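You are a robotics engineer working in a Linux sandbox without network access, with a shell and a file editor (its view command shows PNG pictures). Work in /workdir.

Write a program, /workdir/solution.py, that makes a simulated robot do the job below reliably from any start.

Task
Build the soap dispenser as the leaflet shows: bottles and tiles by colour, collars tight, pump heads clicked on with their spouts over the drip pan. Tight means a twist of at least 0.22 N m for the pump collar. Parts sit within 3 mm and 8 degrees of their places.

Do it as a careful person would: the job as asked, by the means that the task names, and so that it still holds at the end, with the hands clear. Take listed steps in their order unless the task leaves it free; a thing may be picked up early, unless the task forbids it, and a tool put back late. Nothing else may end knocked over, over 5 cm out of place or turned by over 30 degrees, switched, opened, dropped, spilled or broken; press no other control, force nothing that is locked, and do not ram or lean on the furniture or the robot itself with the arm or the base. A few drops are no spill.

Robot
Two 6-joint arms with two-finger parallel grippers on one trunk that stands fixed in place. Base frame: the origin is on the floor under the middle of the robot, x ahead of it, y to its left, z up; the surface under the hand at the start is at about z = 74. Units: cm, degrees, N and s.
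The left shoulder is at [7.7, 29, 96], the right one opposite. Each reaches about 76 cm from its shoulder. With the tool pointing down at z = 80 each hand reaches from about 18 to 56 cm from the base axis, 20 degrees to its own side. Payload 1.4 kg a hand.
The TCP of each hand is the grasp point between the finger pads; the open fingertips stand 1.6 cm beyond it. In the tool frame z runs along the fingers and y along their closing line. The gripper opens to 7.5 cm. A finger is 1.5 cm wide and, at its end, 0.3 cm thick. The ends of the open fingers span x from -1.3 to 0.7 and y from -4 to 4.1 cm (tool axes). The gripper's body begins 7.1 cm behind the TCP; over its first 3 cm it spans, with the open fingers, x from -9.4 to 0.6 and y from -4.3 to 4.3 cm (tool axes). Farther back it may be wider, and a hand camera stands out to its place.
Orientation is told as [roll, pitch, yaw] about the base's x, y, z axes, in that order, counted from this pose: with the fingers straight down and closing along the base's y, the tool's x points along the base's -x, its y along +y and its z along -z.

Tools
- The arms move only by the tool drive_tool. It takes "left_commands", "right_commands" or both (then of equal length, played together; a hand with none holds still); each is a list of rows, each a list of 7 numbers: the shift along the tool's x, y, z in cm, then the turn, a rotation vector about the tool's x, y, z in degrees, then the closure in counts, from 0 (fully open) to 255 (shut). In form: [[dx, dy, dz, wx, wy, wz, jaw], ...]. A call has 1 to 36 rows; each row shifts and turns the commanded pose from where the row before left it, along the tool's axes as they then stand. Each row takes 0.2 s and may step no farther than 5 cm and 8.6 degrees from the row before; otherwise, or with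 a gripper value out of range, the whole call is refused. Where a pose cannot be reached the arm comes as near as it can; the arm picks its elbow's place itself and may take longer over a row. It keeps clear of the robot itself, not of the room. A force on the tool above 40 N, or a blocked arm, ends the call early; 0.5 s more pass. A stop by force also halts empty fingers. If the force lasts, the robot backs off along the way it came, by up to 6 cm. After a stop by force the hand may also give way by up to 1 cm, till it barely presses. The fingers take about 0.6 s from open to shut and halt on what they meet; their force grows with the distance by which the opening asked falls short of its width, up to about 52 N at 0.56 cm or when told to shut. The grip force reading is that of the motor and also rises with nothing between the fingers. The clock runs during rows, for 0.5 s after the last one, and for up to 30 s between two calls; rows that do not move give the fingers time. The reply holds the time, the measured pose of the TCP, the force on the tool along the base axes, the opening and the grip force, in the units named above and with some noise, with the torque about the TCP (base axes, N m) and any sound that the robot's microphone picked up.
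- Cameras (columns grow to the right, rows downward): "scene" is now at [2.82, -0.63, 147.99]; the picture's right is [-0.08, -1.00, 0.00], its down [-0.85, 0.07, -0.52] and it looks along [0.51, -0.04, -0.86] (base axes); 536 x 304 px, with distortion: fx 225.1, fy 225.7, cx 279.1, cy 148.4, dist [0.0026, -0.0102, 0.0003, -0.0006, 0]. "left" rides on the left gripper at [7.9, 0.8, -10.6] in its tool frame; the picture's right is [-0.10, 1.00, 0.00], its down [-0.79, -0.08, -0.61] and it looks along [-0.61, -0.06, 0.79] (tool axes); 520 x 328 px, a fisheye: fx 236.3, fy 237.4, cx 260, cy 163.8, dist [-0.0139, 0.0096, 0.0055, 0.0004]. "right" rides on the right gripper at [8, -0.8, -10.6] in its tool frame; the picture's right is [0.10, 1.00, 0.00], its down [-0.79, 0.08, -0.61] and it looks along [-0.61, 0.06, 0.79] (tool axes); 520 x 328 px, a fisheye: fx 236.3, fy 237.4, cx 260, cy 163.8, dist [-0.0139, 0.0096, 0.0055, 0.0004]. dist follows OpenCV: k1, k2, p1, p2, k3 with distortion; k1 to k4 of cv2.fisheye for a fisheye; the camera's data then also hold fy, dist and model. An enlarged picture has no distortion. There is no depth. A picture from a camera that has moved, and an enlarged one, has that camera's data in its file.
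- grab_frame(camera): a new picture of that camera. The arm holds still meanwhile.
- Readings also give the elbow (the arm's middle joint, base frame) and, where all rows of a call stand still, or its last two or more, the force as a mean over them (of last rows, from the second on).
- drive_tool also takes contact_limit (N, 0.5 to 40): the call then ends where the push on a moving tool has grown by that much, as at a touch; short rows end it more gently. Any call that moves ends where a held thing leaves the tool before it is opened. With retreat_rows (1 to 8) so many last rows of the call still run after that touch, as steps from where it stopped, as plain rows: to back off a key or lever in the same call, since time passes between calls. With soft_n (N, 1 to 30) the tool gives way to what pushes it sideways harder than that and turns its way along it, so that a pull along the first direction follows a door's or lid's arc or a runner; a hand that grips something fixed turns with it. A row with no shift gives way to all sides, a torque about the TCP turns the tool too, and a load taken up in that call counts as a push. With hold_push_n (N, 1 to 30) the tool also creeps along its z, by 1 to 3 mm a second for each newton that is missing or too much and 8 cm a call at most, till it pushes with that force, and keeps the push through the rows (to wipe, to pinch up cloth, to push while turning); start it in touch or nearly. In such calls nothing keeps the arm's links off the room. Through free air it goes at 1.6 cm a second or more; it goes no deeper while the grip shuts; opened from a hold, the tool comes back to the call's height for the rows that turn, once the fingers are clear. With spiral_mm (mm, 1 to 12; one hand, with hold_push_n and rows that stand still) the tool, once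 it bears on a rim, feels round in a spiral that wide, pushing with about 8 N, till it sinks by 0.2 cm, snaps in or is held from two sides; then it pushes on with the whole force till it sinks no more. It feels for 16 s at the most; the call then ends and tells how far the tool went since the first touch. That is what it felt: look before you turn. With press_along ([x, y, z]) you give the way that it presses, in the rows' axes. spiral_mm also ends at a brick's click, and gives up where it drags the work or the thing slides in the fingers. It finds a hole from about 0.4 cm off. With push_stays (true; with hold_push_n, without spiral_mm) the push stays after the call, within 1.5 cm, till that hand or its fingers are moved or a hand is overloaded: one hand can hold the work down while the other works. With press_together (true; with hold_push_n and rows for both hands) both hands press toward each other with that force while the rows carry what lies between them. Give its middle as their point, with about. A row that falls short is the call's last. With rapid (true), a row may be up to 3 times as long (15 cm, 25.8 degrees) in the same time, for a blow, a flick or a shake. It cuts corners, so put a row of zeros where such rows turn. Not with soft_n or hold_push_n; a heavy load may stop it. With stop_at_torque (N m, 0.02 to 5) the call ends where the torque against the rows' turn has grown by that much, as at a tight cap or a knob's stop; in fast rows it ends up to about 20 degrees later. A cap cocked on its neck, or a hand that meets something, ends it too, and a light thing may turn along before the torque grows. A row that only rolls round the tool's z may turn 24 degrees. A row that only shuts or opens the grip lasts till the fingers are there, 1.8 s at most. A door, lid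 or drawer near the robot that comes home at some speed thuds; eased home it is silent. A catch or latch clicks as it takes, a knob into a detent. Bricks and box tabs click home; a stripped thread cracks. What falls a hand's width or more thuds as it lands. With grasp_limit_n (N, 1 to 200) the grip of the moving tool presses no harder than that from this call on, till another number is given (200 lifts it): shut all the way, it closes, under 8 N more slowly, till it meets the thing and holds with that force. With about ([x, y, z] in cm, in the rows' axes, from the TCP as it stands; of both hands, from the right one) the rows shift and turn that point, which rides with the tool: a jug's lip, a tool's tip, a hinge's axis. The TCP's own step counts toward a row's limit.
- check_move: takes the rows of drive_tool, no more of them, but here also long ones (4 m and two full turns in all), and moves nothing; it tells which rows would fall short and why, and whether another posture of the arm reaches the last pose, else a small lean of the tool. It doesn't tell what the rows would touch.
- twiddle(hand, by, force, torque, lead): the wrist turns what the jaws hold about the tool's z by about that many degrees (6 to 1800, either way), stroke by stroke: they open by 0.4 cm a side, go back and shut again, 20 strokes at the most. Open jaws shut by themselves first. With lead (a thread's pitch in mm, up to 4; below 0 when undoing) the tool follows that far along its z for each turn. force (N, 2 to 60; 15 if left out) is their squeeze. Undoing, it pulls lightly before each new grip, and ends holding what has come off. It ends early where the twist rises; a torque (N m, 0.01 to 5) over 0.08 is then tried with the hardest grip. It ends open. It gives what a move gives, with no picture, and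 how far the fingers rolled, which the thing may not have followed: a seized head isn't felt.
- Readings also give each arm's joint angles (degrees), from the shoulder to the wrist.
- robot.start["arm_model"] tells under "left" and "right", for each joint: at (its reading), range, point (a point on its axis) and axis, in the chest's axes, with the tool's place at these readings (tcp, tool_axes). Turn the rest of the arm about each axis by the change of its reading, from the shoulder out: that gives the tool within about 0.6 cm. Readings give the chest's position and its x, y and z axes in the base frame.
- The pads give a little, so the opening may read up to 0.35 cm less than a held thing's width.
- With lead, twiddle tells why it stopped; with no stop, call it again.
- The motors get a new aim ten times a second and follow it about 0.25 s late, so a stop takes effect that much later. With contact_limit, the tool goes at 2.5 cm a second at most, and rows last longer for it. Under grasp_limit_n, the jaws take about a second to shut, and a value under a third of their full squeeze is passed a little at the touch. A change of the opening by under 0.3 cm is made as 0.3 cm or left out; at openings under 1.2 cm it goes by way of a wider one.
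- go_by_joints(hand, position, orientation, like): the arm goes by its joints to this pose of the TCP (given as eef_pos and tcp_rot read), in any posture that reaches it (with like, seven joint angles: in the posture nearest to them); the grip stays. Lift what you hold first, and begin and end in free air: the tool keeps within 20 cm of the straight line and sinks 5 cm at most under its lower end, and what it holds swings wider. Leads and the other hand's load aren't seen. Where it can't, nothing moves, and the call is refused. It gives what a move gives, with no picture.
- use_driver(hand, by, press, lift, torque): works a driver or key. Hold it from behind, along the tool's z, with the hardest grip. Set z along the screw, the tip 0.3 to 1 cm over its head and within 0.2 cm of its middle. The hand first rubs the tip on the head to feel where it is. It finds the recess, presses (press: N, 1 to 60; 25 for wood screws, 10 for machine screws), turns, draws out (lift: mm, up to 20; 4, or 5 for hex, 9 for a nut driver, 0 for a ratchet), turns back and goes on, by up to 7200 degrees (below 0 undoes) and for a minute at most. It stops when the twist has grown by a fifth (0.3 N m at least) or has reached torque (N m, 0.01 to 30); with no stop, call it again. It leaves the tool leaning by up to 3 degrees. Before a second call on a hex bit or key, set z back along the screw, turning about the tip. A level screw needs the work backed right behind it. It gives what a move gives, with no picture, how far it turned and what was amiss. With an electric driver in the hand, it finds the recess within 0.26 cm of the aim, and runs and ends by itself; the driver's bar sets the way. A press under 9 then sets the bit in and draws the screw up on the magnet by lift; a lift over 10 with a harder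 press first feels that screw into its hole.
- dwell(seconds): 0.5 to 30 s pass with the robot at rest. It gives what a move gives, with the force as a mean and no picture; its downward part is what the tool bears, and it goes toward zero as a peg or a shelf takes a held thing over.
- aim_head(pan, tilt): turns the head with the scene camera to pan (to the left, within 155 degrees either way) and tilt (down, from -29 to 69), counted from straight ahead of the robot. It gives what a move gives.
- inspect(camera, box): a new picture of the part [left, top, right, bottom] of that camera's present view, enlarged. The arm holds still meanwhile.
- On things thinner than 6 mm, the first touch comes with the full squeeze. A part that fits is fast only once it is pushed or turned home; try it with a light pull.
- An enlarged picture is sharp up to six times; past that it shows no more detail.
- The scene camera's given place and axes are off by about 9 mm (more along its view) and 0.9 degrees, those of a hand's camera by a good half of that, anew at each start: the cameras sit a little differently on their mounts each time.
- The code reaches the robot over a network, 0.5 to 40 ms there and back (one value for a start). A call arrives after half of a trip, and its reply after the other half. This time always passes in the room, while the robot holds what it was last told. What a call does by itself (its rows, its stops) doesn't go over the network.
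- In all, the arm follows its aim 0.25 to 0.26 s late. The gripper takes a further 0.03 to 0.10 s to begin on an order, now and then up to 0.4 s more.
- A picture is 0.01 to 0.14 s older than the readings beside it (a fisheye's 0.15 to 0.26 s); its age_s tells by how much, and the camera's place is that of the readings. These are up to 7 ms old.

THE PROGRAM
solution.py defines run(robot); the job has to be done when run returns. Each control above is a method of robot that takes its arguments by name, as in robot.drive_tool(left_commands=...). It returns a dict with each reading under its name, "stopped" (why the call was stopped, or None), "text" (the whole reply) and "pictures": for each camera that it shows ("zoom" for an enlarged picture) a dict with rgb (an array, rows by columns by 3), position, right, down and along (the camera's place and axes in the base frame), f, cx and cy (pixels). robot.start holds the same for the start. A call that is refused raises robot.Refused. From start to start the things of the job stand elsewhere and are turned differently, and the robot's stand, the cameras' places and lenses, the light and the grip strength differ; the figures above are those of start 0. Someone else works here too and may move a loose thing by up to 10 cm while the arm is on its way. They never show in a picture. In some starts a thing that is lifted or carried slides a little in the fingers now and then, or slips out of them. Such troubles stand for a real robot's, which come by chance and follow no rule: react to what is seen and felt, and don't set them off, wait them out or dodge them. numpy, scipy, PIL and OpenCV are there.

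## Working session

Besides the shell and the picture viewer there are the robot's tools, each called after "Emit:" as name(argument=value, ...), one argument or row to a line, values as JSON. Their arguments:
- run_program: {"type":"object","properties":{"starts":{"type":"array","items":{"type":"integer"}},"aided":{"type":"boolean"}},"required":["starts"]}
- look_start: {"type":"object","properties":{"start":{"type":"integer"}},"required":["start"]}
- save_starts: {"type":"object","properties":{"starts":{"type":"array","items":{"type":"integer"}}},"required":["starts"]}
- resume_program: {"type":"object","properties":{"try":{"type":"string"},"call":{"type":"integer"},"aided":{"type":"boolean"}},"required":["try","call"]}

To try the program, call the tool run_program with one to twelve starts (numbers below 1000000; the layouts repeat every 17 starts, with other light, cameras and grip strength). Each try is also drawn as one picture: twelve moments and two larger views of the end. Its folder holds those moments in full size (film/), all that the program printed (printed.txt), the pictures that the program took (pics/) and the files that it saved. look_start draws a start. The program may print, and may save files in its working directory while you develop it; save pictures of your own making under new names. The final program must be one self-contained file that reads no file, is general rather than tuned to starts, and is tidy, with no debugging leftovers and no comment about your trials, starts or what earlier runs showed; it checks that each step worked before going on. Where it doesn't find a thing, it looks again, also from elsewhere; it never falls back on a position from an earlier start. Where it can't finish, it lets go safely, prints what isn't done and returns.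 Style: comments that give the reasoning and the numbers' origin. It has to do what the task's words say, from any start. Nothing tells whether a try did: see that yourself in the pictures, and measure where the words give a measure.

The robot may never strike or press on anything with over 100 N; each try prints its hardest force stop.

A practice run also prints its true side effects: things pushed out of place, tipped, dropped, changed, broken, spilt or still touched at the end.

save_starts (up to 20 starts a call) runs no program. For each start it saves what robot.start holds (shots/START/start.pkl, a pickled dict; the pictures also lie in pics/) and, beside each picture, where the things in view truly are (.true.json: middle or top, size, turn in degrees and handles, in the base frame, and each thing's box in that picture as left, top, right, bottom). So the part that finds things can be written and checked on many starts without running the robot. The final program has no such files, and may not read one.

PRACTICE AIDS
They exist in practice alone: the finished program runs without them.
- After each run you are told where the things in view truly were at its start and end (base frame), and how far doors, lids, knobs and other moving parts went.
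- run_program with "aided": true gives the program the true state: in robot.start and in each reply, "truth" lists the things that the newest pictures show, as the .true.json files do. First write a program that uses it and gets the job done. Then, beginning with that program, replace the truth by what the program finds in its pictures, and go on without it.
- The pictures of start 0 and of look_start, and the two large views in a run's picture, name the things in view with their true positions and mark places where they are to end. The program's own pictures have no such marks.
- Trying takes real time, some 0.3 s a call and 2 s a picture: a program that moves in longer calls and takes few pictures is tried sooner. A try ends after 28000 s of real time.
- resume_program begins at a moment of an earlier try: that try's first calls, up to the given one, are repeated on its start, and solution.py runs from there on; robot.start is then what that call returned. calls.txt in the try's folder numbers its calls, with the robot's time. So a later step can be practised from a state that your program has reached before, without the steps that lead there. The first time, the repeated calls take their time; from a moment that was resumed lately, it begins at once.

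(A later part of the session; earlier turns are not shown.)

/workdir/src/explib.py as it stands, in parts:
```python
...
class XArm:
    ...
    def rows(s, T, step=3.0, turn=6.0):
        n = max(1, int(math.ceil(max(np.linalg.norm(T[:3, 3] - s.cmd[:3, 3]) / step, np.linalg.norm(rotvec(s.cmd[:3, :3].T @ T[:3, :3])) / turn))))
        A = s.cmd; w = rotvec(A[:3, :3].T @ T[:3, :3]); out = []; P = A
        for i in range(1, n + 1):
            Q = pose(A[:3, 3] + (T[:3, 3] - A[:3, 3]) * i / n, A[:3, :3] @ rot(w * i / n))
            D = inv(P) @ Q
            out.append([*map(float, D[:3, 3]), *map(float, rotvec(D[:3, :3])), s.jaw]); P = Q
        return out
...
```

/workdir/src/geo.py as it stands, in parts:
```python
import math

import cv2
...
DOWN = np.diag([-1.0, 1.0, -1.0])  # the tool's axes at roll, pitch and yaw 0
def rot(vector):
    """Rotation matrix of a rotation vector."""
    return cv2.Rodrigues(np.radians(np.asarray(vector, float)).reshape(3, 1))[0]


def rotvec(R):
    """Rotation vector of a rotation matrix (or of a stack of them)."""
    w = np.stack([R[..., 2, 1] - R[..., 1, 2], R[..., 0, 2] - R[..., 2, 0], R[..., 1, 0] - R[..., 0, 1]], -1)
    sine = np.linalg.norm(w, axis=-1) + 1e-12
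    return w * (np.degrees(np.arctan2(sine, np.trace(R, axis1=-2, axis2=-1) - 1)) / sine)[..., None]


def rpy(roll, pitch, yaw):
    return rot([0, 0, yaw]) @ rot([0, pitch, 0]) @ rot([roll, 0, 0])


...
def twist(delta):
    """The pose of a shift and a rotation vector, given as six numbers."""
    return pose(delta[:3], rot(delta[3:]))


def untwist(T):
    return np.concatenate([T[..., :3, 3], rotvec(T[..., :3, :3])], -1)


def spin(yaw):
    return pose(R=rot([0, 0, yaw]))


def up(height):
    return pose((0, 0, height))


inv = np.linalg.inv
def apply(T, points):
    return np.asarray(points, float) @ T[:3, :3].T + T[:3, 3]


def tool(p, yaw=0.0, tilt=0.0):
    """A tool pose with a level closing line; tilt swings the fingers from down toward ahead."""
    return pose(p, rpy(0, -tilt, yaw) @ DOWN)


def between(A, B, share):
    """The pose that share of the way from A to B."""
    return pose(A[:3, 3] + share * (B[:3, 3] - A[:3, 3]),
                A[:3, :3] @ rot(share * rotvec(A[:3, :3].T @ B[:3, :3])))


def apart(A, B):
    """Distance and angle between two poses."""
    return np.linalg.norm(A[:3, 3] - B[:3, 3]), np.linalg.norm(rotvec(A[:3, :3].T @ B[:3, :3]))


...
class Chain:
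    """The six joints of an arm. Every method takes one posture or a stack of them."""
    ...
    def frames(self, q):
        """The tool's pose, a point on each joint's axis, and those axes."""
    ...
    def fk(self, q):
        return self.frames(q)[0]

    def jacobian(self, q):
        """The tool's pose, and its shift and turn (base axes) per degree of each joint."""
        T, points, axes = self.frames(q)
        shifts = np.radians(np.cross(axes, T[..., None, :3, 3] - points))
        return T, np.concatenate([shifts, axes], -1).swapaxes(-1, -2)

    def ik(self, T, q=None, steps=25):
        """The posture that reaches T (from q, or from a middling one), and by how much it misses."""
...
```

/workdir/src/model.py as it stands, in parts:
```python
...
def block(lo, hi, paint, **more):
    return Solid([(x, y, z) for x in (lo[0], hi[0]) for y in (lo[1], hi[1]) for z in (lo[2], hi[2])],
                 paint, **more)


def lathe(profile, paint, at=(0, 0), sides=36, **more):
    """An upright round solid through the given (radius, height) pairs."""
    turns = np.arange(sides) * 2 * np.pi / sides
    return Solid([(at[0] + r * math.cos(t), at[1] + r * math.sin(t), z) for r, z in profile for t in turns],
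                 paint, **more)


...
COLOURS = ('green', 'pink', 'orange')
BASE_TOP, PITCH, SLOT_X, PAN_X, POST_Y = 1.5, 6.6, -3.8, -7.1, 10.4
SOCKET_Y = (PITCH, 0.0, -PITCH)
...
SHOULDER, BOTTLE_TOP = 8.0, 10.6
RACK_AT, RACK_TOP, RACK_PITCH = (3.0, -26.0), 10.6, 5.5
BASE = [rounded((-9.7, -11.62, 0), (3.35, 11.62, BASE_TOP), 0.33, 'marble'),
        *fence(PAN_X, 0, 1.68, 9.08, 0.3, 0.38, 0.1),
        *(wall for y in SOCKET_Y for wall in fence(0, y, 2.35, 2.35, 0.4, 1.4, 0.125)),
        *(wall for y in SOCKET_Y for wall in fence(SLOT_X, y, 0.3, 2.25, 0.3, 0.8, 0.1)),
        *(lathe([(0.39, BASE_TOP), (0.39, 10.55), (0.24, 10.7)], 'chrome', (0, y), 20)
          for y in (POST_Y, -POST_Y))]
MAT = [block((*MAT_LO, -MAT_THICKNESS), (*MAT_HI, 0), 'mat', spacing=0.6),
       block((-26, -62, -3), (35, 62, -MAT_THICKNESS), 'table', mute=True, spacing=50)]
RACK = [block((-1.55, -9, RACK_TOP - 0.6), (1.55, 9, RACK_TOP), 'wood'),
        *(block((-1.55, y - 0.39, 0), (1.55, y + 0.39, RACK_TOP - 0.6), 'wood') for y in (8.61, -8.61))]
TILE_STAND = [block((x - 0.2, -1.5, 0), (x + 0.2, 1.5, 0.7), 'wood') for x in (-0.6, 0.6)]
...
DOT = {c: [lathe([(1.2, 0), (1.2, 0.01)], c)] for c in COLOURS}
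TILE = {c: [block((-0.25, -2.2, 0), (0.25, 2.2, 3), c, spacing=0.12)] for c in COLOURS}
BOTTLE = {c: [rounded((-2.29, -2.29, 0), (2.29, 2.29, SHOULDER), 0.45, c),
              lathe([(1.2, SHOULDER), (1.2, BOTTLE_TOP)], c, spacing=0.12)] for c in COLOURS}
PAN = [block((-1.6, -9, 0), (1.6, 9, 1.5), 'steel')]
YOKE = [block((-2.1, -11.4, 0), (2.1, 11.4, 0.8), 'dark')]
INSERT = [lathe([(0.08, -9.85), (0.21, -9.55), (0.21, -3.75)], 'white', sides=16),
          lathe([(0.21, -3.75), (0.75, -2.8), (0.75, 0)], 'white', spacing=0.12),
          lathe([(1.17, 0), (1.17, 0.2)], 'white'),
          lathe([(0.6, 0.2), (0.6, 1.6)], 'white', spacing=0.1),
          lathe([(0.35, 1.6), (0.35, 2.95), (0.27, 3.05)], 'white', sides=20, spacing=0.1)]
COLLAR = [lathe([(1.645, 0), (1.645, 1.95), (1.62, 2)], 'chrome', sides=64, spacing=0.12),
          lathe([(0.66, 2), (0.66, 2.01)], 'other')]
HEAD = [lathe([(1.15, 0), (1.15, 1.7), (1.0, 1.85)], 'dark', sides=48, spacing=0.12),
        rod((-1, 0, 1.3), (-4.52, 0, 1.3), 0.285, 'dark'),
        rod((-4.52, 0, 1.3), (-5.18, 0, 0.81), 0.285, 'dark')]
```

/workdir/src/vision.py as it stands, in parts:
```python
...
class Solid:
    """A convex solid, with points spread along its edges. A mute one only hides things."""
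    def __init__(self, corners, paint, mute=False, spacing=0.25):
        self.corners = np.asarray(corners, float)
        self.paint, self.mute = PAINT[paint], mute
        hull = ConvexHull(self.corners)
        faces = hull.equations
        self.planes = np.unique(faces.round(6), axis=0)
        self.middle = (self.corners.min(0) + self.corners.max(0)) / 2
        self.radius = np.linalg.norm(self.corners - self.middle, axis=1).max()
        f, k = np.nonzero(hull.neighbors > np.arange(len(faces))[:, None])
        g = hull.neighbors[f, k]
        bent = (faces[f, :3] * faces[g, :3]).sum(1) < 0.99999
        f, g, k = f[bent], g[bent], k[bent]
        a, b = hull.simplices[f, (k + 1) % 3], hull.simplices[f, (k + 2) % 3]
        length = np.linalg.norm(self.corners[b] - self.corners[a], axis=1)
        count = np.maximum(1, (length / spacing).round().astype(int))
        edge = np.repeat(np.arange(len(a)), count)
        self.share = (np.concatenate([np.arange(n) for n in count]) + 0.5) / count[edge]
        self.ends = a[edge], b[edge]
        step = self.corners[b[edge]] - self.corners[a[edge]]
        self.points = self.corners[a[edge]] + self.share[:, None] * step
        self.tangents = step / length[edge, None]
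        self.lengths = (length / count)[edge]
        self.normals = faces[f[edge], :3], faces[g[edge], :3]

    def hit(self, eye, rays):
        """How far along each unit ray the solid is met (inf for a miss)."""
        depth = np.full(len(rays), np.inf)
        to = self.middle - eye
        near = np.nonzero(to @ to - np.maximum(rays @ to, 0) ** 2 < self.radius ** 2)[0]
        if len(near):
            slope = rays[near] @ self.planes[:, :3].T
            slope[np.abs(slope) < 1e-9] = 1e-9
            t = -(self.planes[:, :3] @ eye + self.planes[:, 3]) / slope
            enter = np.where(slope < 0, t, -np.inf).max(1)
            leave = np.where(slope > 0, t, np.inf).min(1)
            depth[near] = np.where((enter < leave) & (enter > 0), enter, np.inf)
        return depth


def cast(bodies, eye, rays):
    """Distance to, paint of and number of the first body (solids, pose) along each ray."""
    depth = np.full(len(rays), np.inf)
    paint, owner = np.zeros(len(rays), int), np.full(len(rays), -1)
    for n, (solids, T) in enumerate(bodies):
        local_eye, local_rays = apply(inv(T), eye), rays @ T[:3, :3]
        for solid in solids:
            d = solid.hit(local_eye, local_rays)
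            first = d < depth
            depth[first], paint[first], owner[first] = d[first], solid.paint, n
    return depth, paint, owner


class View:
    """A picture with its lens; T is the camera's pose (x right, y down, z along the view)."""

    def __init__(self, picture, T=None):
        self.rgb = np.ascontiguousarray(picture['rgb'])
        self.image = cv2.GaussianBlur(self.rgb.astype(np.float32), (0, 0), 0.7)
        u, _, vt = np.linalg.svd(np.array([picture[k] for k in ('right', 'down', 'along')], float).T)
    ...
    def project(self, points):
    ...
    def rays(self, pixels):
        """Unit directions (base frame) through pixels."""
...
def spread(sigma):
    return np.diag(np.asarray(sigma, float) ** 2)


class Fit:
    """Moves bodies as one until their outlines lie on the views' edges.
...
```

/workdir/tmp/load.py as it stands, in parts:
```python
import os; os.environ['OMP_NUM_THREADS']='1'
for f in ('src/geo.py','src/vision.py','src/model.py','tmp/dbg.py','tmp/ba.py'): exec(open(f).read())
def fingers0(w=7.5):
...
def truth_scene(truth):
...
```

View /workdir/tmp/a.png

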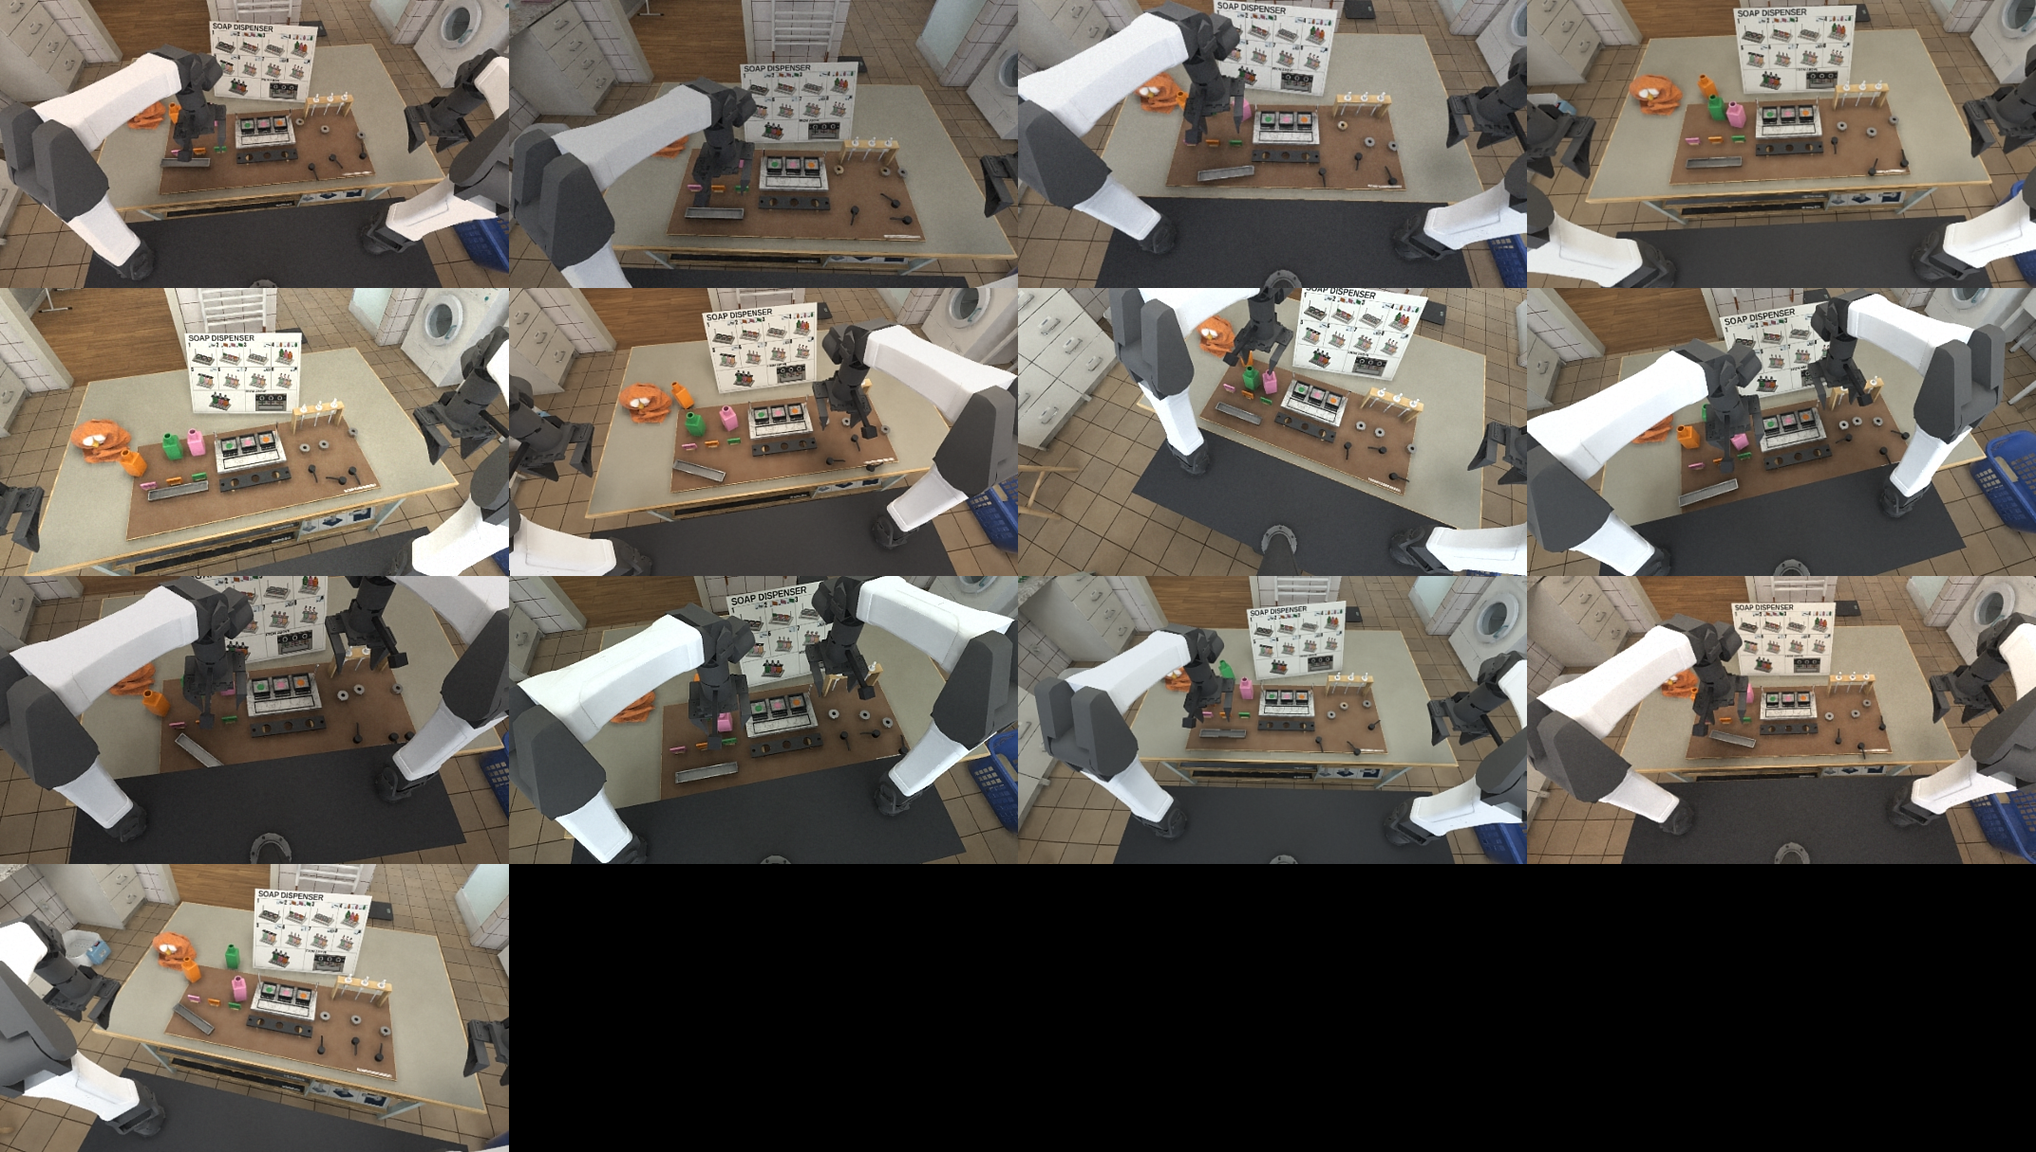

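```bash
cd /workdir && cat > tmp/t14.py <<'EOF'
exec(open('tmp/load.py').read())
def V(st):
    s=pickle.load(open(f'shots/{st}/start.pkl','rb')); import json
    tr=json.load(open(f'shots/{st}/pics/000_scene.true.json')); tr=tr if isinstance(tr,list) else tr['things']
    K,B=truth_scene(tr); v=View(s['pictures']['scene'])
    f=Fit([v],B,[],K,spread([1,1,1,1,1,1])); v.T=inv(f.motion)@v.T; return v,K
def on(v,uv,z):
    d=v.rays([uv])[0]; return v.T[:3,3]+d*(z-v.T[2,3])/d[2]
def tri(obs):
    A=np.zeros((3,3));b=np.zeros(3)
    for v,K,uv in obs:
        d=v.rays([uv])[0]; M=np.eye(3)-np.outer(d,d); A+=M; b+=M@(v.T[:3,3]-K[:3,3])
    return np.linalg.solve(A,b)
c=lambda p,o:(np.array(p)-o)/0.95
v3,K3=V(3); v7,K7=V(7); v8,K8=V(8); v16,K16=V(16)
for p in((1738,96),(1840,95),(1632,95),(1680,95),(1655,113),(1655,78),(1588,197),(1990,186),(1621,37),(1945,30)): print('3',p,on(v3,c(p,(1527,0)),74)-K3[:3,3])
for p in((192,413),(298,413),(70,440),(132,442)): print('7',on(v7,c(p,(0,288)),74)-K7[:3,3])
for p in((712,391),(816,385),(620,405),(672,405)): print('8',on(v8,c(p,(509,288)),74)-K8[:3,3])
print('TL',tri([(v3,K3,c((1733,8),(1527,0))),(v8,K8,c((701,312),(509,288))),(v16,K16,c((255,889),(0,864)))]))
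print('TR',tri([(v3,K3,c((1851,8),(1527,0))),(v8,K8,c((816,303),(509,288))),(v16,K16,c((371,896),(0,864)))]))
for p in((1617,232),(1925,227)): print('plate',on(v3,c(p,(1527,0)),89.3))
EOF
python3 tmp/t14.py
```

```text
3 (1738, 96) [11.65 19.53 -0.9 ]
3 (1840, 95) [ 10.27 -21.32  -0.9 ]
3 (1632, 95) [14.24 62.4  -0.9 ]
3 (1680, 95) [13.29 42.93 -0.9 ]
3 (1655, 113) [ 4.47 50.67 -0.9 ]
3 (1655, 78) [23.53 55.55 -0.9 ]
3 (1588, 197) [-28.12  63.18  -0.9 ]
3 (1990, 186) [-30.03 -63.14  -0.9 ]
3 (1621, 37) [52.89 79.66 -0.9 ]
3 (1945, 30) [ 50.48 -79.4   -0.9 ]
7 [20.98 19.19 -0.9 ]
7 [ 12.19 -22.47  -0.9 ]
7 [16.54 63.61 -0.9 ]
7 [10.85 41.08 -0.9 ]
8 [16.75 25.68 -0.9 ]
8 [ 14.21 -19.11  -0.9 ]
8 [14.17 62.6  -0.9 ]
8 [11.32 41.71 -0.9 ]
TL [79.57 30.75 -3.41]
TR [ 69.38 -33.49   3.3 ]
plate [14.95 39.94 89.3 ]
plate [ 13.07 -30.28  89.3 ]
```

```bash
cd /workdir && python3 - <<'EOF'
s=open('src/vision.py').read()
s=s.replace('''        return depth


def cast(''','''        return depth

    def distance(self, points):
        """How far the points lie outside the solid (somewhat more off its edges)."""
        return (points @ self.planes[:, :3].T + self.planes[:, 3]).max(-1)


def clearance(points, bodies, enough=2.0):
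    """For each set of points (sets x points x 3): its distance from the bodies, up to enough."""
    flat = points.reshape(-1, 3)
    gap = np.full(len(flat), enough)
    for solids, T in bodies:
        corners = apply(T, np.vstack([s.box for s in solids]))
        near = np.nonzero(((flat > corners.min(0) - enough) & (flat < corners.max(0) + enough)).all(1))[0]
        local = apply(inv(T), flat[near])
        for s in solids if len(near) else ():
            close = ((local > s.box[0] - enough) & (local < s.box[-1] + enough)).all(1)
            gap[near[close]] = np.minimum(gap[near[close]], s.distance(local[close]))
    return gap.reshape(points.shape[:-1]).min(-1)


def cast(''')
s=s.replace('''        self.middle = (self.corners.min(0) + self.corners.max(0)) / 2
''','''        self.box = np.array(list(itertools.product(*zip(self.corners.min(0), self.corners.max(0)))))
        self.middle = self.box.mean(0)
''')
open('src/vision.py','w').write(s)
s=open('src/geo.py').read()
s=s.replace("import math\n","import itertools\nimport math\n",1)
open('src/geo.py','w').write(s)
s=open('src/model.py').read()
s+='''

# The hand, in the tool's frame. A finger's sections: z, x of its slanted edge, and the y of its
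# inner and outer face counted from its pad.
SECTIONS = [(1.42, -0.6, 0, 0.28), (-1.24, -2.85, 0.06, 0.77), (-3.35, -4.63, 0.2, 1.64), (-5.2, -7.5, 0.4, 2.5)]
FINGERS = [[Solid([(x, side * y, z) for z, back, inner, outer in SECTIONS[k:k + 2]
                   for x in (0.63, back) for y in (inner, outer)], 'dark', spacing=0.15) for k in range(3)]
           + [block((-9.4, min(side * 0.4, side * 3), -6.6), (0.8, max(side * 0.4, side * 3), -5.0), 'dark', mute=True)]
           for side in (1, -1)]
PALM = [block((-9.4, -4.6, -8.9), (0.9, 4.6, -5.9), 'dark', mute=True)]
WRIST = [lathe([(2.9, -15), (2.9, -8.9)], 'dark', (-4.4, 0), 12, spacing=1.5),
         block((-10, -4.5, -24), (2, 4.5, -15), 'dark', spacing=1.5),
         block((-1.5, -0.9, -12.5), (7, 0.9, -11.3), 'dark', spacing=1.0)]
CAMERA = block((-1.3, -1.3, -2.4), (1.3, 1.3, 0.1), 'dark', spacing=0.8)  # in the camera's own frame
PAD = np.array([0, 0, 0.7])  # the point between the pads that is put on a part's grip point
# The plate that carries the arms, and the strip behind the base in which the leaflet stands.
PLATE = [block((-10, -45, 84), (17.5, 45, 90), 'other', mute=True, spacing=50)]
LEAFLET = [block((10, -24, 0), (30, 17, 32), 'other', mute=True, spacing=50)]
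'''
open('src/model.py','w').write(s)
EOF
cat > src/hand.py <<'EOF'


# ----------------------------------------------------------------------------
# One arm with its gripper and camera
# ----------------------------------------------------------------------------

class Trouble(Exception):
    """A step did not go as meant."""


# The readings miss the hand's true pose by up to a centimetre and several degrees. A Kalman filter
# learns the causes from what the hand's camera sees. Its state, six numbers each: the joints' zero
# errors, their sag under the arm's weight, half their play, a rest that changes from place to place
# (all in degrees), and the pose of the arm's foot in the frame in which the kit was first seen.
ZERO, SAG, PLAY, REST, FOOT = (slice(6 * k, 6 * k + 6) for k in range(5))
USUAL_ERRORS = np.r_[np.zeros(6), 0, -0.3, -0.3, -1.1, -2.6, 0, 0.2, 0.12, 0.12, 0.12, 0.22, 0.38, np.zeros(12)]
REST_SPREAD = np.array([0.17, 0.17, 0.22, 0.35, 0.35, 0.4])
ERROR_SPREAD = np.r_[0.8, 0.8, 1.2, 2.2, 2.5, 3.2, 0.01, 1, 1, 0.6, 1.3, 0.01,
                     0.1, 0.08, 0.08, 0.08, 0.12, 0.2, REST_SPREAD, 0.9, 0.9, 0.4, 0.2, 0.2, 0.8]
FULL_OPENING = 7.5


class Hand:
    def __init__(self, robot, name):
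        start = robot.start
        self.robot, self.name, self.side = robot, name, 1 if name == 'left' else -1
        self.chain = Chain(start['arm_model'][name],
                           pose(start['chest position'], np.array(start['chest axes']).T))
        self.errors, self.cov = USUAL_ERRORS.copy(), spread(ERROR_SPREAD)
        self.motors = np.array(start[name + '_joint angles'], float)[Chain.JOINTS]
        self.slack = np.zeros(6)  # where each joint stands in its play, from -1 to 1
        self.jaw = 0
        self.held = None
        self.take(start)
        self.mount = inv(self.reading) @ View(start['pictures'][name]).T

    # -- where the hand is

    def take(self, reply, by_way_of=()):
        """Takes in the readings after a move that went through the given motor angles."""
        self.reply = reply
        self.reading = pose(reply[self.name + '_eef_pos'], rpy(*reply[self.name + '_tcp_rot']) @ DOWN)
        self.width = reply[self.name + '_width']
        self.force = np.array(reply.get(self.name + '_mean force', reply[self.name + '_contact_force']))
        before = self.motors
        now = self.chain.ik(self.reading, np.array(reply[self.name + '_joint angles'], float)[Chain.JOINTS])[0]
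        for q in (*by_way_of, now):
            self.slack = np.clip(self.slack + (q - self.motors) / self.play, -1, 1)
            self.motors = q
        # The rest fades over some 25 degrees of joint travel; a little of it is new at each move.
        fade = np.ones(len(self.errors))
        fade[REST] = math.exp(-0.015 - np.linalg.norm(now - before) / 25)
        self.errors *= fade
        self.cov = self.cov * np.outer(fade, fade) + np.diag((1 - fade ** 2) * ERROR_SPREAD ** 2)

    @property
    def play(self):
        return np.maximum(self.errors[PLAY], 0.02)

    def levers(self, q):
        """The leverage of the hand's weight on each joint, as a share of the most it can be."""
        T, points, axes = self.chain.frames(q)
        weight = (T @ [-4.4, 0, -12, 1])[..., None, :3]
        weight = weight + np.array([0.5, 0.5, 0.5, 0, 0, 0])[:, None] * (points[..., 3:4, :] - weight)
        return np.cross(axes, weight - points)[..., 2] / [30, 30, 25, 10, 10, 5]

    def bias(self, q):
        return self.errors[ZERO] + self.errors[REST] + self.errors[SAG] * self.levers(q)

    @property
    def joints(self):
        """The joints' true angles."""
        return self.motors + self.bias(self.motors) - self.play * self.slack

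    def poses(self, joints):
        return twist(self.errors[FOOT]) @ self.chain.fk(joints)

    @property
    def pose(self):
        return self.poses(self.joints)

    def solve(self, T, near=None):
        """Joint angles for true poses, and how much room they leave (below 0: out of reach).

        Room is the least distance from a joint's stop. The elbow is straight at about 14 degrees,
        where the hand cannot be steered outward; it counts as stopped at 22, and at 146, past
        which the robot refuses to fold it."""
        q, miss = self.chain.ik(inv(twist(self.errors[FOOT])) @ T, near)
        motors = q - self.bias(q)
        low, high = self.chain.range.T.copy()
        low[2], high[2] = 22, 146
        return q, np.where(miss < 0.02, np.minimum(motors - low, high - motors).min(-1), -1 - miss)

    def points(self, width):
        """Points all over the hand at that opening (tool frame), to keep off other things."""
        parts = [s.points[::(2, 4, 5, 4)[k]] + (0, side * width / 2, 0.15 * (k == 0))
                 for side, finger in zip((1, -1), FINGERS) for k, s in enumerate(finger)]
        return np.vstack([*parts, PALM[0].points[::4], *(s.points for s in WRIST),
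                          apply(self.mount, CAMERA.points)])

    def bodies(self, T):
        """The gripper as bodies, for the tool at T."""
        return [(finger, T @ pose((0, side * self.width / 2, 0))) for side, finger in zip((1, -1), FINGERS)
                ] + [(PALM, T)]

    # -- moving

    def drive(self, path, still=1, **options):
        """Drives through the true joint angles of path, a row each, then stands for some rows.

        Each joint is led across its play where it turns round. Rows count from the commanded
        pose but are reckoned from the measured one, which also takes out a lasting lag."""
        for first in range(0, max(len(path), 1), 30):
            stretch = path[first:first + 30]
            joints, slack, motors = self.joints, self.slack, []
            for q in stretch:
                moves = np.abs(q - joints) > np.where((q - joints) * slack > 0.5 * np.abs(q - joints), 0, 0.04)
                joints, slack = np.where(moves, q, joints), np.where(moves, np.sign(q - joints), slack)
                motors.append(joints - self.bias(joints - self.errors[ZERO]) + self.play * slack)
            stations = self.chain.fk(np.array([self.motors, *motors]))
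            steps = [*untwist(inv(stations[:-1]) @ stations[1:])]
            steps += [np.zeros(6)] * (still if first + 30 >= len(path) else 0)
            try:
                reply = self.robot.drive_tool(**{self.name + '_commands': [
                    [*map(float, step), self.jaw] for step in steps]}, **options)
            except self.robot.Refused as why:
                raise Trouble(f'a move was refused ({why})')
            whole = not reply['stopped'] and not any('as far as the arm can' in key for key in reply)
            self.take(reply, motors[:-1] if whole else ())
            trace(self, stations[-1], len(steps), options)  #DBG
            if not whole:
                return False
        return True

    def line(self, T, pace=2.5):
        """Joint angles along the straight way to T, about pace cm or twice as many degrees apart."""
        start = self.pose
        distance, angle = apart(start, T)
        count = max(1, math.ceil(max(distance, angle / 2) / pace))
        path, room = self.solve(np.array([between(start, T, k / count) for k in range(1, count + 1)]),
                                np.tile(self.joints, (count, 1)))
        if room.min() < -1.5:
            raise Trouble('a pose is out of reach')
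        return path

    def move(self, T, pace=2.5, **options):
        return self.drive(self.line(T, pace), **options)

    def settle(self, T, within=0.1, pace=2.5):
        """Moves straight to T in free air, and corrects what friction leaves over."""
        for _ in range(4):
            if not self.move(T, pace):
                raise Trouble('the arm was stopped: ' + str(self.reply['stopped']))
            distance, angle = apart(self.pose, T)
            if max(distance, angle / 6) < within:
                return

    def set_jaws(self, opening, **options):
        self.jaw = int(round(255 * (1 - min(opening / FULL_OPENING, 1))))
        self.drive([], still=2, **options)

    # -- looking

    def look(self, at=None, size=0.0):
        """A picture, and an enlarged one of the ball of that size round the point at."""
        T = self.pose @ self.mount
        views = [View(self.robot.grab_frame(camera=self.name)['pictures'][self.name], T)]
        if at is not None:
            middle = views[0].project(at)
            half = np.clip(views[0].focal[0] * size / np.linalg.norm(at - T[:3, 3]), 45, 130)
            low = np.clip(middle - half, 0, views[0].size - 2 * half)
            box = [*map(float, low), *map(float, low + 2 * half)]
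            views.append(View(self.robot.inspect(camera=self.name, box=box)['pictures']['zoom'], T))
        return views

    def calibrate(self):
        """Finds where the camera sits on the hand from the fingers' outlines at two openings."""
        views, bodies = [], []
        for opening in (2.0, 6.0):
            self.set_jaws(opening)
            self.drive([], still=2)
            # Each opening gets a place of its own, so that each view has only its own fingers.
            views.append(self.look(apply(self.pose, (0, 0, -1)), 4.4)[1])
            bodies.append(self.bodies(np.eye(4)))
        # The task gives the camera's error as some 5 mm and half a degree.
        cov = spread([0.5, 0.5, 0.5, 0.35, 0.35, 0.35])
        for view, fingers in [*zip(views, bodies)]:
            view.T = self.mount
            fit = Fit([view], fingers, [], self.mount, cov)
            note('calibrate', self.name, fit.delta, fit.support, fit=fit)  #DBG
            if fit.support > 0.5:
                self.mount, cov = inv(fit.motion) @ self.mount, fit.cov + spread([0.01] * 6)

    def locate(self, views, known, others, learn=True):
        """Finds the tool's true pose from the known bodies in the views, and sets the views right.

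        Under a load the arm gives in ways that say nothing of its errors: then learn is False."""
        T, J = self.chain.jacobian(self.joints)
        T = self.pose
        foot = np.eye(6)
        foot[:3, 3:] = np.radians(np.cross(np.eye(3), T[:3, 3])).T
        H = np.hstack([J, J * self.levers(self.motors), -J * self.slack, J, foot])
        prior = H @ self.cov @ H.T + spread([0.02] * 3 + [0.06] * 3 if learn else [0.35] * 3 + [1.2] * 3)
        pivot = pose(T[:3, 3])
        fit = Fit(views, known, others, pivot, prior)
        if fit.support < 0.55:
            fit = max(fit, Fit(views, known, others, pivot, 6 * prior, tries=8000), key=lambda f: f.support)
        self.sight = fit
        note('locate', self.name, -fit.delta, 'sd', np.sqrt(np.diag(prior))[:3], np.sqrt(np.diag(fit.cov)), round(fit.support, 2), fit.count, fit=fit)  #DBG
        if fit.support < 0.4 or fit.count < 25:
            return None
        if learn:
            gain = self.cov @ H.T @ inv(prior)
            self.errors -= gain @ fit.delta
            self.cov = self.cov - gain @ (prior - fit.cov if fit.cov.trace() < prior.trace() else 0 * prior) @ gain.T
        for view in views:
            view.T = inv(fit.motion) @ view.T
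        return inv(fit.motion) @ T
EOF
```

```text
(no output)
```

```bash
cd /workdir && python3 - <<'EOF'
s=open('src/hand.py').read()
a=s.index("        T, J = self.chain.jacobian(self.joints)\n        T = self.pose")
s=s[:a]+'''        T, J = self.pose, self.chain.jacobian(self.joints)[1]
        foot = np.eye(6)
        foot[:3, 3:] = np.radians(np.cross(np.eye(3), T[:3, 3])).T
        H = np.hstack([J, J * self.levers(self.motors), -J * self.slack, J, foot])
        for doubt in (0 if learn else 2, 12):  # a second try allows for a larger error
            cov = self.cov.copy()
            cov[REST, REST] += doubt * spread(REST_SPREAD)
            prior = H @ cov @ H.T + spread([0.01] * 3 + [0.04] * 3)
            fit = self.sight = Fit(views, known, others, pose(T[:3, 3]), prior)
            note('locate', self.name, -fit.delta, 'sd', np.sqrt(np.diag(prior))[:3], np.sqrt(np.diag(fit.cov))[:3], round(fit.support, 2), fit.count, fit=fit)  #DBG
            if fit.support > 0.6:
                break
        if fit.support < 0.45 or fit.count < 25:
            return None
        T = inv(fit.motion) @ T
        if learn:
            gain = cov @ H.T @ inv(prior)
            self.errors -= gain @ fit.delta
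            self.cov = cov - gain @ (prior - fit.cov) @ gain.T
            self.errors[FOOT] = untwist(T @ inv(self.chain.fk(self.joints)))  # what the linear step left
        for view in views:
            view.T = T @ self.mount
        return T
'''
s=s.replace("            # Each opening gets a place of its own, so that each view has only its own fingers.\n","")
open('src/hand.py','w').write(s)
EOF
cat > src/debug.py <<'EOF'
import pickle, time
np.set_printoptions(precision=2, suppress=True, linewidth=250)
_N = [0]; _T = [0.0]; _CALLS = [0]
def note(*a, fit=None):
    tag = ''
    if fit is not None and getattr(fit, 'seen', None) and hasattr(fit, 'found') and len(fit.found) == sum(len(e['uv']) for _, e in fit.seen):
        _N[0] += 1; tag = f'[f{_N[0]:03d}]'; ims = []; n0 = 0
        for v, e in fit.seen:
            im = np.zeros((520, v.rgb.shape[1], 3), np.uint8); im[:v.rgb.shape[0]] = v.rgb
            for i, u in enumerate(e['uv']):
                cv2.circle(im, tuple(np.rint(u * 16).astype(int)), 12, (0, 255, 0) if fit.found[n0 + i] else (255, 0, 0), -1, cv2.LINE_AA, 4)
            n0 += len(e['uv']); ims.append(im)
        cv2.imwrite(f'f{_N[0]:03d}.jpg', np.hstack(ims)[..., ::-1], [1, 88])
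    print(f'{_T[0]:.0f}', *[round(float(x), 2) if isinstance(x, (float, np.floating)) else x for x in a], tag, file=open('say.txt', 'a'))
def trace(h, T, n, options):
    r = h.reply; _T[0] = r['time_s']
    extra = [k for k in r if not k.startswith(('left', 'right', 'chest', 'head')) and k not in ('text', 'pictures', 'stopped', 'time_s', 'truth')]
    note('   >', h.name[0], n, h.pose[:3, 3], 'lag', h.reading[:3, 3] - T[:3, 3], rotvec(h.reading[:3, :3] @ T[:3, :3].T), 'F', h.force, 'M', np.array(r[h.name + '_moment']), 'w', h.width, r[h.name + '_grasp_force'], options or '', r['stopped'] or '', *[(k, r[k]) for k in extra])
EOF
cat > src/parts.py <<'EOF'


# ----------------------------------------------------------------------------
# The parts: how each is gripped and how it goes in
# ----------------------------------------------------------------------------

ROUND = tuple(range(0, 360, 15))


class Kind:
    """shapes: solids by colour. grips: (point, tool's yaw, width, reluctance) in the part's frame.
    turns: the yaws in which it may be built in. entry: how far it goes down into its seat.
    draw: how far it has to be lifted where it lies. squeeze: the grip in N."""

    def __init__(self, name, shapes, grips, turns, entry, draw=1.0, squeeze=30):
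        self.name, self.shapes, self.grips, self.turns = name, shapes, grips, turns
        self.entry, self.draw, self.squeeze = entry, draw, squeeze


# The fingertips end about 1 cm under a grip point, which sets the grip points' least heights.
TILES = Kind('tile', TILE, [((0, 0, 2.45), yaw, width, cost) for yaw, width, cost in
                            ((0, 4.4, 0), (180, 4.4, 0), (90, 0.5, 0), (-90, 0.5, 0))], (0,), 0.8)
PANS = Kind('drip pan', {None: PAN}, [((0, y, 1.6), yaw, 3.2, y * y / 20) for y in (0, 3, -3) for yaw in (90, -90)],
            (0, 180), 0.4)
BOTTLES = Kind('bottle', BOTTLE, [((0, 0, 9.5), yaw, 2.4, 0) for yaw in ROUND], (0, 90, 180, 270), 1.4)
YOKES = Kind('yoke', {None: YOKE}, [((0, y, 1.15), yaw, 4.2, y * y / 30) for y in (0, 3.3, -3.3, 6.6, -6.6) for yaw in (90, -90)],
             (0, 180), BOTTLE_TOP - SHOULDER, squeeze=45)
INSERTS = Kind('pump insert', {None: INSERT}, [((0, 0, 1.5), yaw, 1.2, 0) for yaw in ROUND], ROUND, 9.85, draw=10.3)
COLLARS = Kind('collar', {None: COLLAR}, [((0, 0, 1.45), yaw, 3.3, 0) for yaw in ROUND], ROUND, 4.2)
HEADS = Kind('pump head', {None: HEAD}, [((0, 0, 1.35), yaw + flip, 2.3, (yaw / 50) ** 2) for yaw in range(-45, 46, 15)
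                                         for flip in (0, 180)], (0,), 1.5, squeeze=45)


class Part:
    def __init__(self, kind, colour, T):
        self.kind, self.colour, self.T = kind, colour, T
        self.solids = kind.shapes[colour]
        self.name = f'{colour} {kind.name}' if colour else kind.name
        self.built = False

    @property
    def body(self):
        return self.solids, self.T
EOF
cat > src/job.py <<'EOF'


# ----------------------------------------------------------------------------
# Planning and moving
# ----------------------------------------------------------------------------

class Plan:
    """A hand, its pose in the part's frame, the part's width there, and the part's pose at the end."""

    def __init__(self, hand, grasp, width, goal, cost):
        self.hand, self.grasp, self.width, self.goal, self.cost = hand, grasp, width, goal, cost


def tilt_of(T):
    return np.degrees(np.arccos(np.clip(-T[..., 2, 2], -1, 1)))


class Job:
    def __init__(self, robot):
        self.robot = robot
        self.hands = [Hand(robot, 'left'), Hand(robot, 'right')]
        self.kit = None
        self.scenery, self.parts = [], []

    def bodies(self, but=None):
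        return self.scenery + [p.body for p in self.parts if p is not but]

    def obstacles(self, but=None):
        return self.bodies(but) + [(PLATE, np.eye(4)), (LEAFLET, self.kit)]

    def rate(self, hand, poses, widths, rise, bodies):
        """A cost for working at each of the tool poses and coming down to it from rise higher up
        (inf where the arm cannot, or the hand would touch something)."""
        cost = np.full(len(poses), np.inf)
        fit = np.nonzero(tilt_of(poses) < 62)[0]
        room = np.full(len(poses), np.inf)
        for height in (0, rise):
            if len(fit):
                room[fit] = np.minimum(room[fit], hand.solve(up(height) @ poses[fit])[1])
                fit = fit[room[fit] > 1.5]
        for width in np.unique(widths[fit]):
            some = fit[widths[fit] == width]
            points = hand.points(width) @ poses[some, :3, :3].swapaxes(1, 2) + poses[some, None, :3, 3]
            gap = np.min([clearance(points + (0, 0, height), bodies, 1.0) for height in (0, 1.5, 4)], 0)
            cost[some] = np.where(gap > 0.05, 4 * (1 - gap) ** 2 + np.maximum(16 - room[some], 0) ** 2 / 50, np.inf)
        return cost

    def plan(self, part, goals, rise, hands=None, grasps=None):
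        """The best way for one hand to take the part to one of the goals, or None."""
        if grasps is None:
            grasps = [(tool(point, yaw, tilt) @ pose(-PAD), width, cost)
                      for point, yaw, width, cost in part.kind.grips for tilt in (-45, -30, -15, 0, 10, 20, 28, 35, 42, 48, 54)]
        G, widths, reluctance = (np.array(column) for column in zip(*grasps))
        goals, best = np.array(goals), None
        for hand in hands or self.hands:
            taking = reluctance + 0.3 * (tilt_of(part.T @ G) / 30) ** 2 + self.rate(
                hand, part.T @ G, np.minimum(widths + 1.6, FULL_OPENING), part.kind.draw + 3, self.obstacles())
            g, k = (a.ravel() for a in np.meshgrid(np.argsort(taking)[:np.isfinite(taking).sum()], np.arange(len(goals))))
            if not len(g):
                continue
            poses = goals[k] @ G[g]
            cost = taking[g] + (tilt_of(poses) / 30) ** 2 + self.rate(
                hand, poses, widths[g] + 0.6, rise + 1, self.obstacles(part))
            n = cost.argmin()
            if np.isfinite(cost[n]) and (best is None or cost[n] < best.cost):
                best = Plan(hand, G[g[n]], widths[g[n]], goals[k[n]], cost[n])
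        return best

    def travel(self, hand, T):
        """Goes to T: straight up, across by the joints, and straight down, as low as is clear."""
        start, goal = hand.joints, hand.solve(T)[0]
        ends = hand.poses(np.array([start, goal]))
        points = hand.points(hand.width)
        if hand.held:
            points = np.vstack([points, *(apply(hand.hold, s.points[::6]) for s in hand.held.solids)])
        bodies, routes = self.obstacles(hand.held), []
        for rise in (0, 2, 5, 8, 12, 16, 21):
            legs = []
            for q, end in zip((start, goal), ends):
                height = ends[:, 2, 3].max() + rise - end[2, 3] if rise else 0
                count = math.ceil(height / 1.5)
                legs.append([q])
                for k in range(1, count + 1):
                    higher, room = hand.solve(up(height * k / count) @ end, legs[-1][-1])
                    if room < 0:  # out of reach as it stands: raise the shoulder and let the tool tip up
                        higher = legs[-1][-1] - [0, 1.6, 0, 0, 0, 0]
                    legs[-1].append(higher)
            count = math.ceil(np.abs(legs[0][-1] - legs[1][-1]).max() / 2) + 1
            path = np.array([*legs[0][:-1], *np.linspace(legs[0][-1], legs[1][-1], count + 1), *legs[1][-2::-1]])
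            poses = hand.poses(path)
            gap = clearance(points @ poses[:, :3, :3].swapaxes(1, 2) + poses[:, None, :3, 3], bodies, 2.5)
            # Near its ends the way can be no freer than they are.
            away = np.linalg.norm(poses[:, None, :2, 3] - ends[:, :2, 3], axis=2) + 0.1 * np.abs(path[:, None, 5] - path[[0, -1], 5])
            wanted = np.minimum((gap[[0, -1]] - 0.3 + 0.4 * away).min(1), 2.4)
            routes.append(((gap - wanted).min(), path, poses))
            if routes[-1][0] >= 0:
                break
        lack, path, poses = max(routes, key=lambda route: route[0])
        note('travel', hand.name, T[:3, 3], 'rise', rise, 'lack', lack)  #DBG
        # Rows of up to 3.5 cm or 7 degrees (17 cm a second), shorter at both ends.
        steps = np.maximum(*(np.linalg.norm(part, axis=1) / most for part, most in
                             zip(np.split(untwist(inv(poses[:-1]) @ poses[1:]), 2, axis=1), (3.5, 7))))
        along = np.r_[0, np.cumsum(steps + 1e-6)]
        count = math.ceil(along[-1]) + 2
        pace = np.minimum(np.minimum(np.arange(count) + 1, count - np.arange(count)) / 3, 1)
        marks = np.cumsum(pace) * along[-1] / pace.sum()
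        if not hand.drive(np.array([np.interp(marks, along, angles) for angles in path.T]).T, still=2):
            raise Trouble('the arm was stopped on its way: ' + str(hand.reply['stopped']))

    # -- looking with a hand's camera

    def survey(self, hand, at=None, size=0.0, learn=True):
        """Takes pictures and finds the hand's pose from what stands firm. Gives the views."""
        views = hand.look(at, size)
        if hand.held:
            hand.held.T = hand.pose @ hand.hold
        known = self.scenery + [p.body for p in self.parts if p.built]
        loose = [p.body for p in self.parts if not p.built]
        hand.locate(views, known, loose + hand.bodies(hand.pose), learn)
        return views

    def measure(self, hand, part, views, spreads, pivot=None):
        """Fits the part in the views, within spreads (cm and degrees) along the pivot's axes."""
        T = views[0].T @ inv(hand.mount)
        fit = Fit(views, [part.body], self.bodies(part) + hand.bodies(T),
                  pose(part.T[:3, 3]) if pivot is None else pivot, spread(spreads))
        note('measure', part.name, fit.delta, np.sqrt(np.diag(fit.cov)), round(fit.support, 2), fit.count, fit=fit)  #DBG
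        if fit.support > 0.55 and fit.count >= 15:
            part.T = fit.motion @ part.T
            return True
        return False

    def check_hold(self, hand, at, size, learn=True, loose=1.0):
        """Looks at the held part and its surroundings; gives the part's pose in the room."""
        part = hand.held
        views = self.survey(hand, at, size, learn)
        T = views[0].T @ inv(hand.mount)
        part.T = T @ hand.hold
        if self.measure(hand, part, views, loose * np.array([0.12, 0.06, 0.12, 1, 2.5, 1]), T @ pose(PAD)):
            hand.hold = inv(T) @ part.T
        return part.T

    def pick(self, part, plan):
        hand = plan.hand
        hand.jaw = int(255 * max(0, 1 - (plan.width + 1.6) / FULL_OPENING))
        self.travel(hand, up(5) @ part.T @ plan.grasp)
        for height, spreads in ((1.8, [0.6, 0.6, 0.12, 0.5, 0.5, 5]), (0, [0.15, 0.15, 0.08, 0.4, 0.4, 1.5])):
            views = self.survey(hand, apply(part.T, part.solids[0].middle), 5)
            if not self.measure(hand, part, views, spreads):
                raise Trouble(f'the {part.name} is not where it was')
            hand.settle(up(height) @ part.T @ plan.grasp, 0.08, 1.0)
        hand.set_jaws(0, grasp_limit_n=part.kind.squeeze)
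        hold = inv(hand.pose) @ part.T
        hold[1, 3] -= apply(hold, apply(plan.grasp, PAD))[1]  # the fingers centre what they take
        hand.held, hand.hold = part, hold
        hand.move(up(part.kind.draw + 2) @ hand.pose, 1.0, still=2)
        self.check_hold(hand, apply(hand.pose @ hold, part.solids[0].middle), 5, loose=2)

    def align(self, hand, goal, within=0.05):
        """Brings the held part to goal by sight."""
        for _ in range(5):
            hand.settle(goal @ inv(hand.hold), 0.04, 1.0)
            T = self.check_hold(hand, goal[:3, 3], 5)
            error = untwist(T @ inv(goal)); error[:3] = T[:3, 3] - goal[:3, 3]
            note('align', error)  #DBG
            if np.linalg.norm(error[:2]) < within and np.abs(error[3:]).max() < 0.7:
                return
EOF
cat > src/aid.py <<'EOF'
def truth_setup(job, truth):
    Y = [t for t in truth if 'yoke' in t['name']][0]['centre']
    K = job.kit = pose((Y[0] + 14.5, Y[1], 74.9))
    job.scenery = [(BASE, K), (MAT, K), (RACK, K @ pose((*RACK_AT, 0)))] + [(DOT[c], K @ pose((0, y, BASE_TOP))) for c, y in zip(COLOURS, SOCKET_Y)]
    job.scenery += [(TILE_STAND, K @ pose((-10, y, 0))) for y in (17.4, 25.2, 33)]
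    for t in truth:
        n = t['name']; c = n.split()[0]; x, y, z = t['centre']; R = rot([0, 0, t['yaw'] + 90]); T = pose((x, y, t['foot_top_z'][0]), R)
        if 'bottle' in n: job.parts.append(Part(BOTTLES, c, T))
        elif 'tile' in n: job.parts.append(Part(TILES, c, T))
        elif 'yoke' in n: job.parts.append(Part(YOKES, None, pose((x, y, 75.7), R)))
        elif 'pan' in n: job.parts.append(Part(PANS, None, T))
        elif 'insert' in n: job.parts.append(Part(INSERTS, None, pose((x, y, 74.9 + RACK_TOP))))
        elif 'collar' in n: job.parts.append(Part(COLLARS, None, T))
        elif 'head' in n: job.parts.append(Part(HEADS, None, T @ pose((2.1, 0, 0))))
def seat_of(job, kind, k):
    y = SOCKET_Y[k]
    return job.kit @ pose({TILES: (SLOT_X, y, BASE_TOP), PANS: (PAN_X, 0, BASE_TOP), BOTTLES: (0, y, BASE_TOP), YOKES: (0, 0, BASE_TOP + SHOULDER),
        INSERTS: (0, y, BASE_TOP + BOTTLE_TOP), COLLARS: (0, y, BASE_TOP + BOTTLE_TOP - 1.4), HEADS: (0, y, BASE_TOP + BOTTLE_TOP + 1.9)}[kind])
def told(job, hand, word):
    r = job.robot.grab_frame(camera=hand.name)
    note('TRUTH', [(t['name'], t['centre'], t['yaw'], t['tilt']) for t in r.get('truth', []) if word in t['name']])
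EOF
cat > tmp/load.py <<'EOF'
import os; os.environ['OMP_NUM_THREADS']='1'; os.environ['OPENBLAS_NUM_THREADS']='1'
import json
for f in ('src/geo.py','src/vision.py','src/model.py','src/parts.py','src/hand.py','src/job.py','src/aid.py','tmp/dbg.py','tmp/ba.py'): exec(compile(open(f).read(),f,'exec'))
def note(*a,**k): pass
class FakeRobot:
    def __init__(s,st):
        s.start=pickle.load(open(f'shots/{st}/start.pkl','rb')); tr={}
        for c in('scene','left','right'):
            for t in json.load(open(f'shots/{st}/pics/000_{c}.true.json')): tr[(t['name'],round(t['centre'][0]),round(t['centre'][1]))]=t
        s.truth=list(tr.values())
EOF
cat > tmp/t15.py <<'EOF'
exec(open('tmp/load.py').read())
for st in map(int,sys.argv[1:]):
    r=FakeRobot(st); job=Job(r); truth_setup(job,r.truth); t=time.time(); out=[]
    for kind in (TILES,PANS,BOTTLES,YOKES,INSERTS,COLLARS,HEADS):
        ps=[p for p in job.parts if p.kind is kind]
        if kind not in(TILES,BOTTLES): ps.sort(key=lambda p:-p.T[1,3])
        for k,p in enumerate(ps):
            if p.colour: k=COLOURS.index(p.colour)
            S=seat_of(job,kind,k); pl=job.plan(p,[S@spin(a) for a in kind.turns],kind.entry)
            if pl:
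                T=pl.goal@pl.grasp; out.append(f'{kind.name.split()[-1][:3]}{k}:{pl.hand.name[0]} t{tilt_of(T):.0f} y{math.degrees(math.atan2(-T[0,1],T[1,1])):.0f} c{pl.cost:.0f}')
            else: out.append(f'{kind.name.split()[-1][:3]}{k}:NONE')
            p.T=S
    print(st,job.kit[:2,3],' | '.join(out),round(time.time()-t))
EOF
python3 tmp/t15.py 2 6 10 16 7 8
```

```text
Traceback (most recent call last):
  File "/workdir/tmp/t15.py", line 3, in <module>
    r=FakeRobot(st); job=Job(r); truth_setup(job,r.truth); t=time.time(); out=[]
  File "<string>", line 9, in __init__
TypeError: string indices must be integers, not 'str'
```

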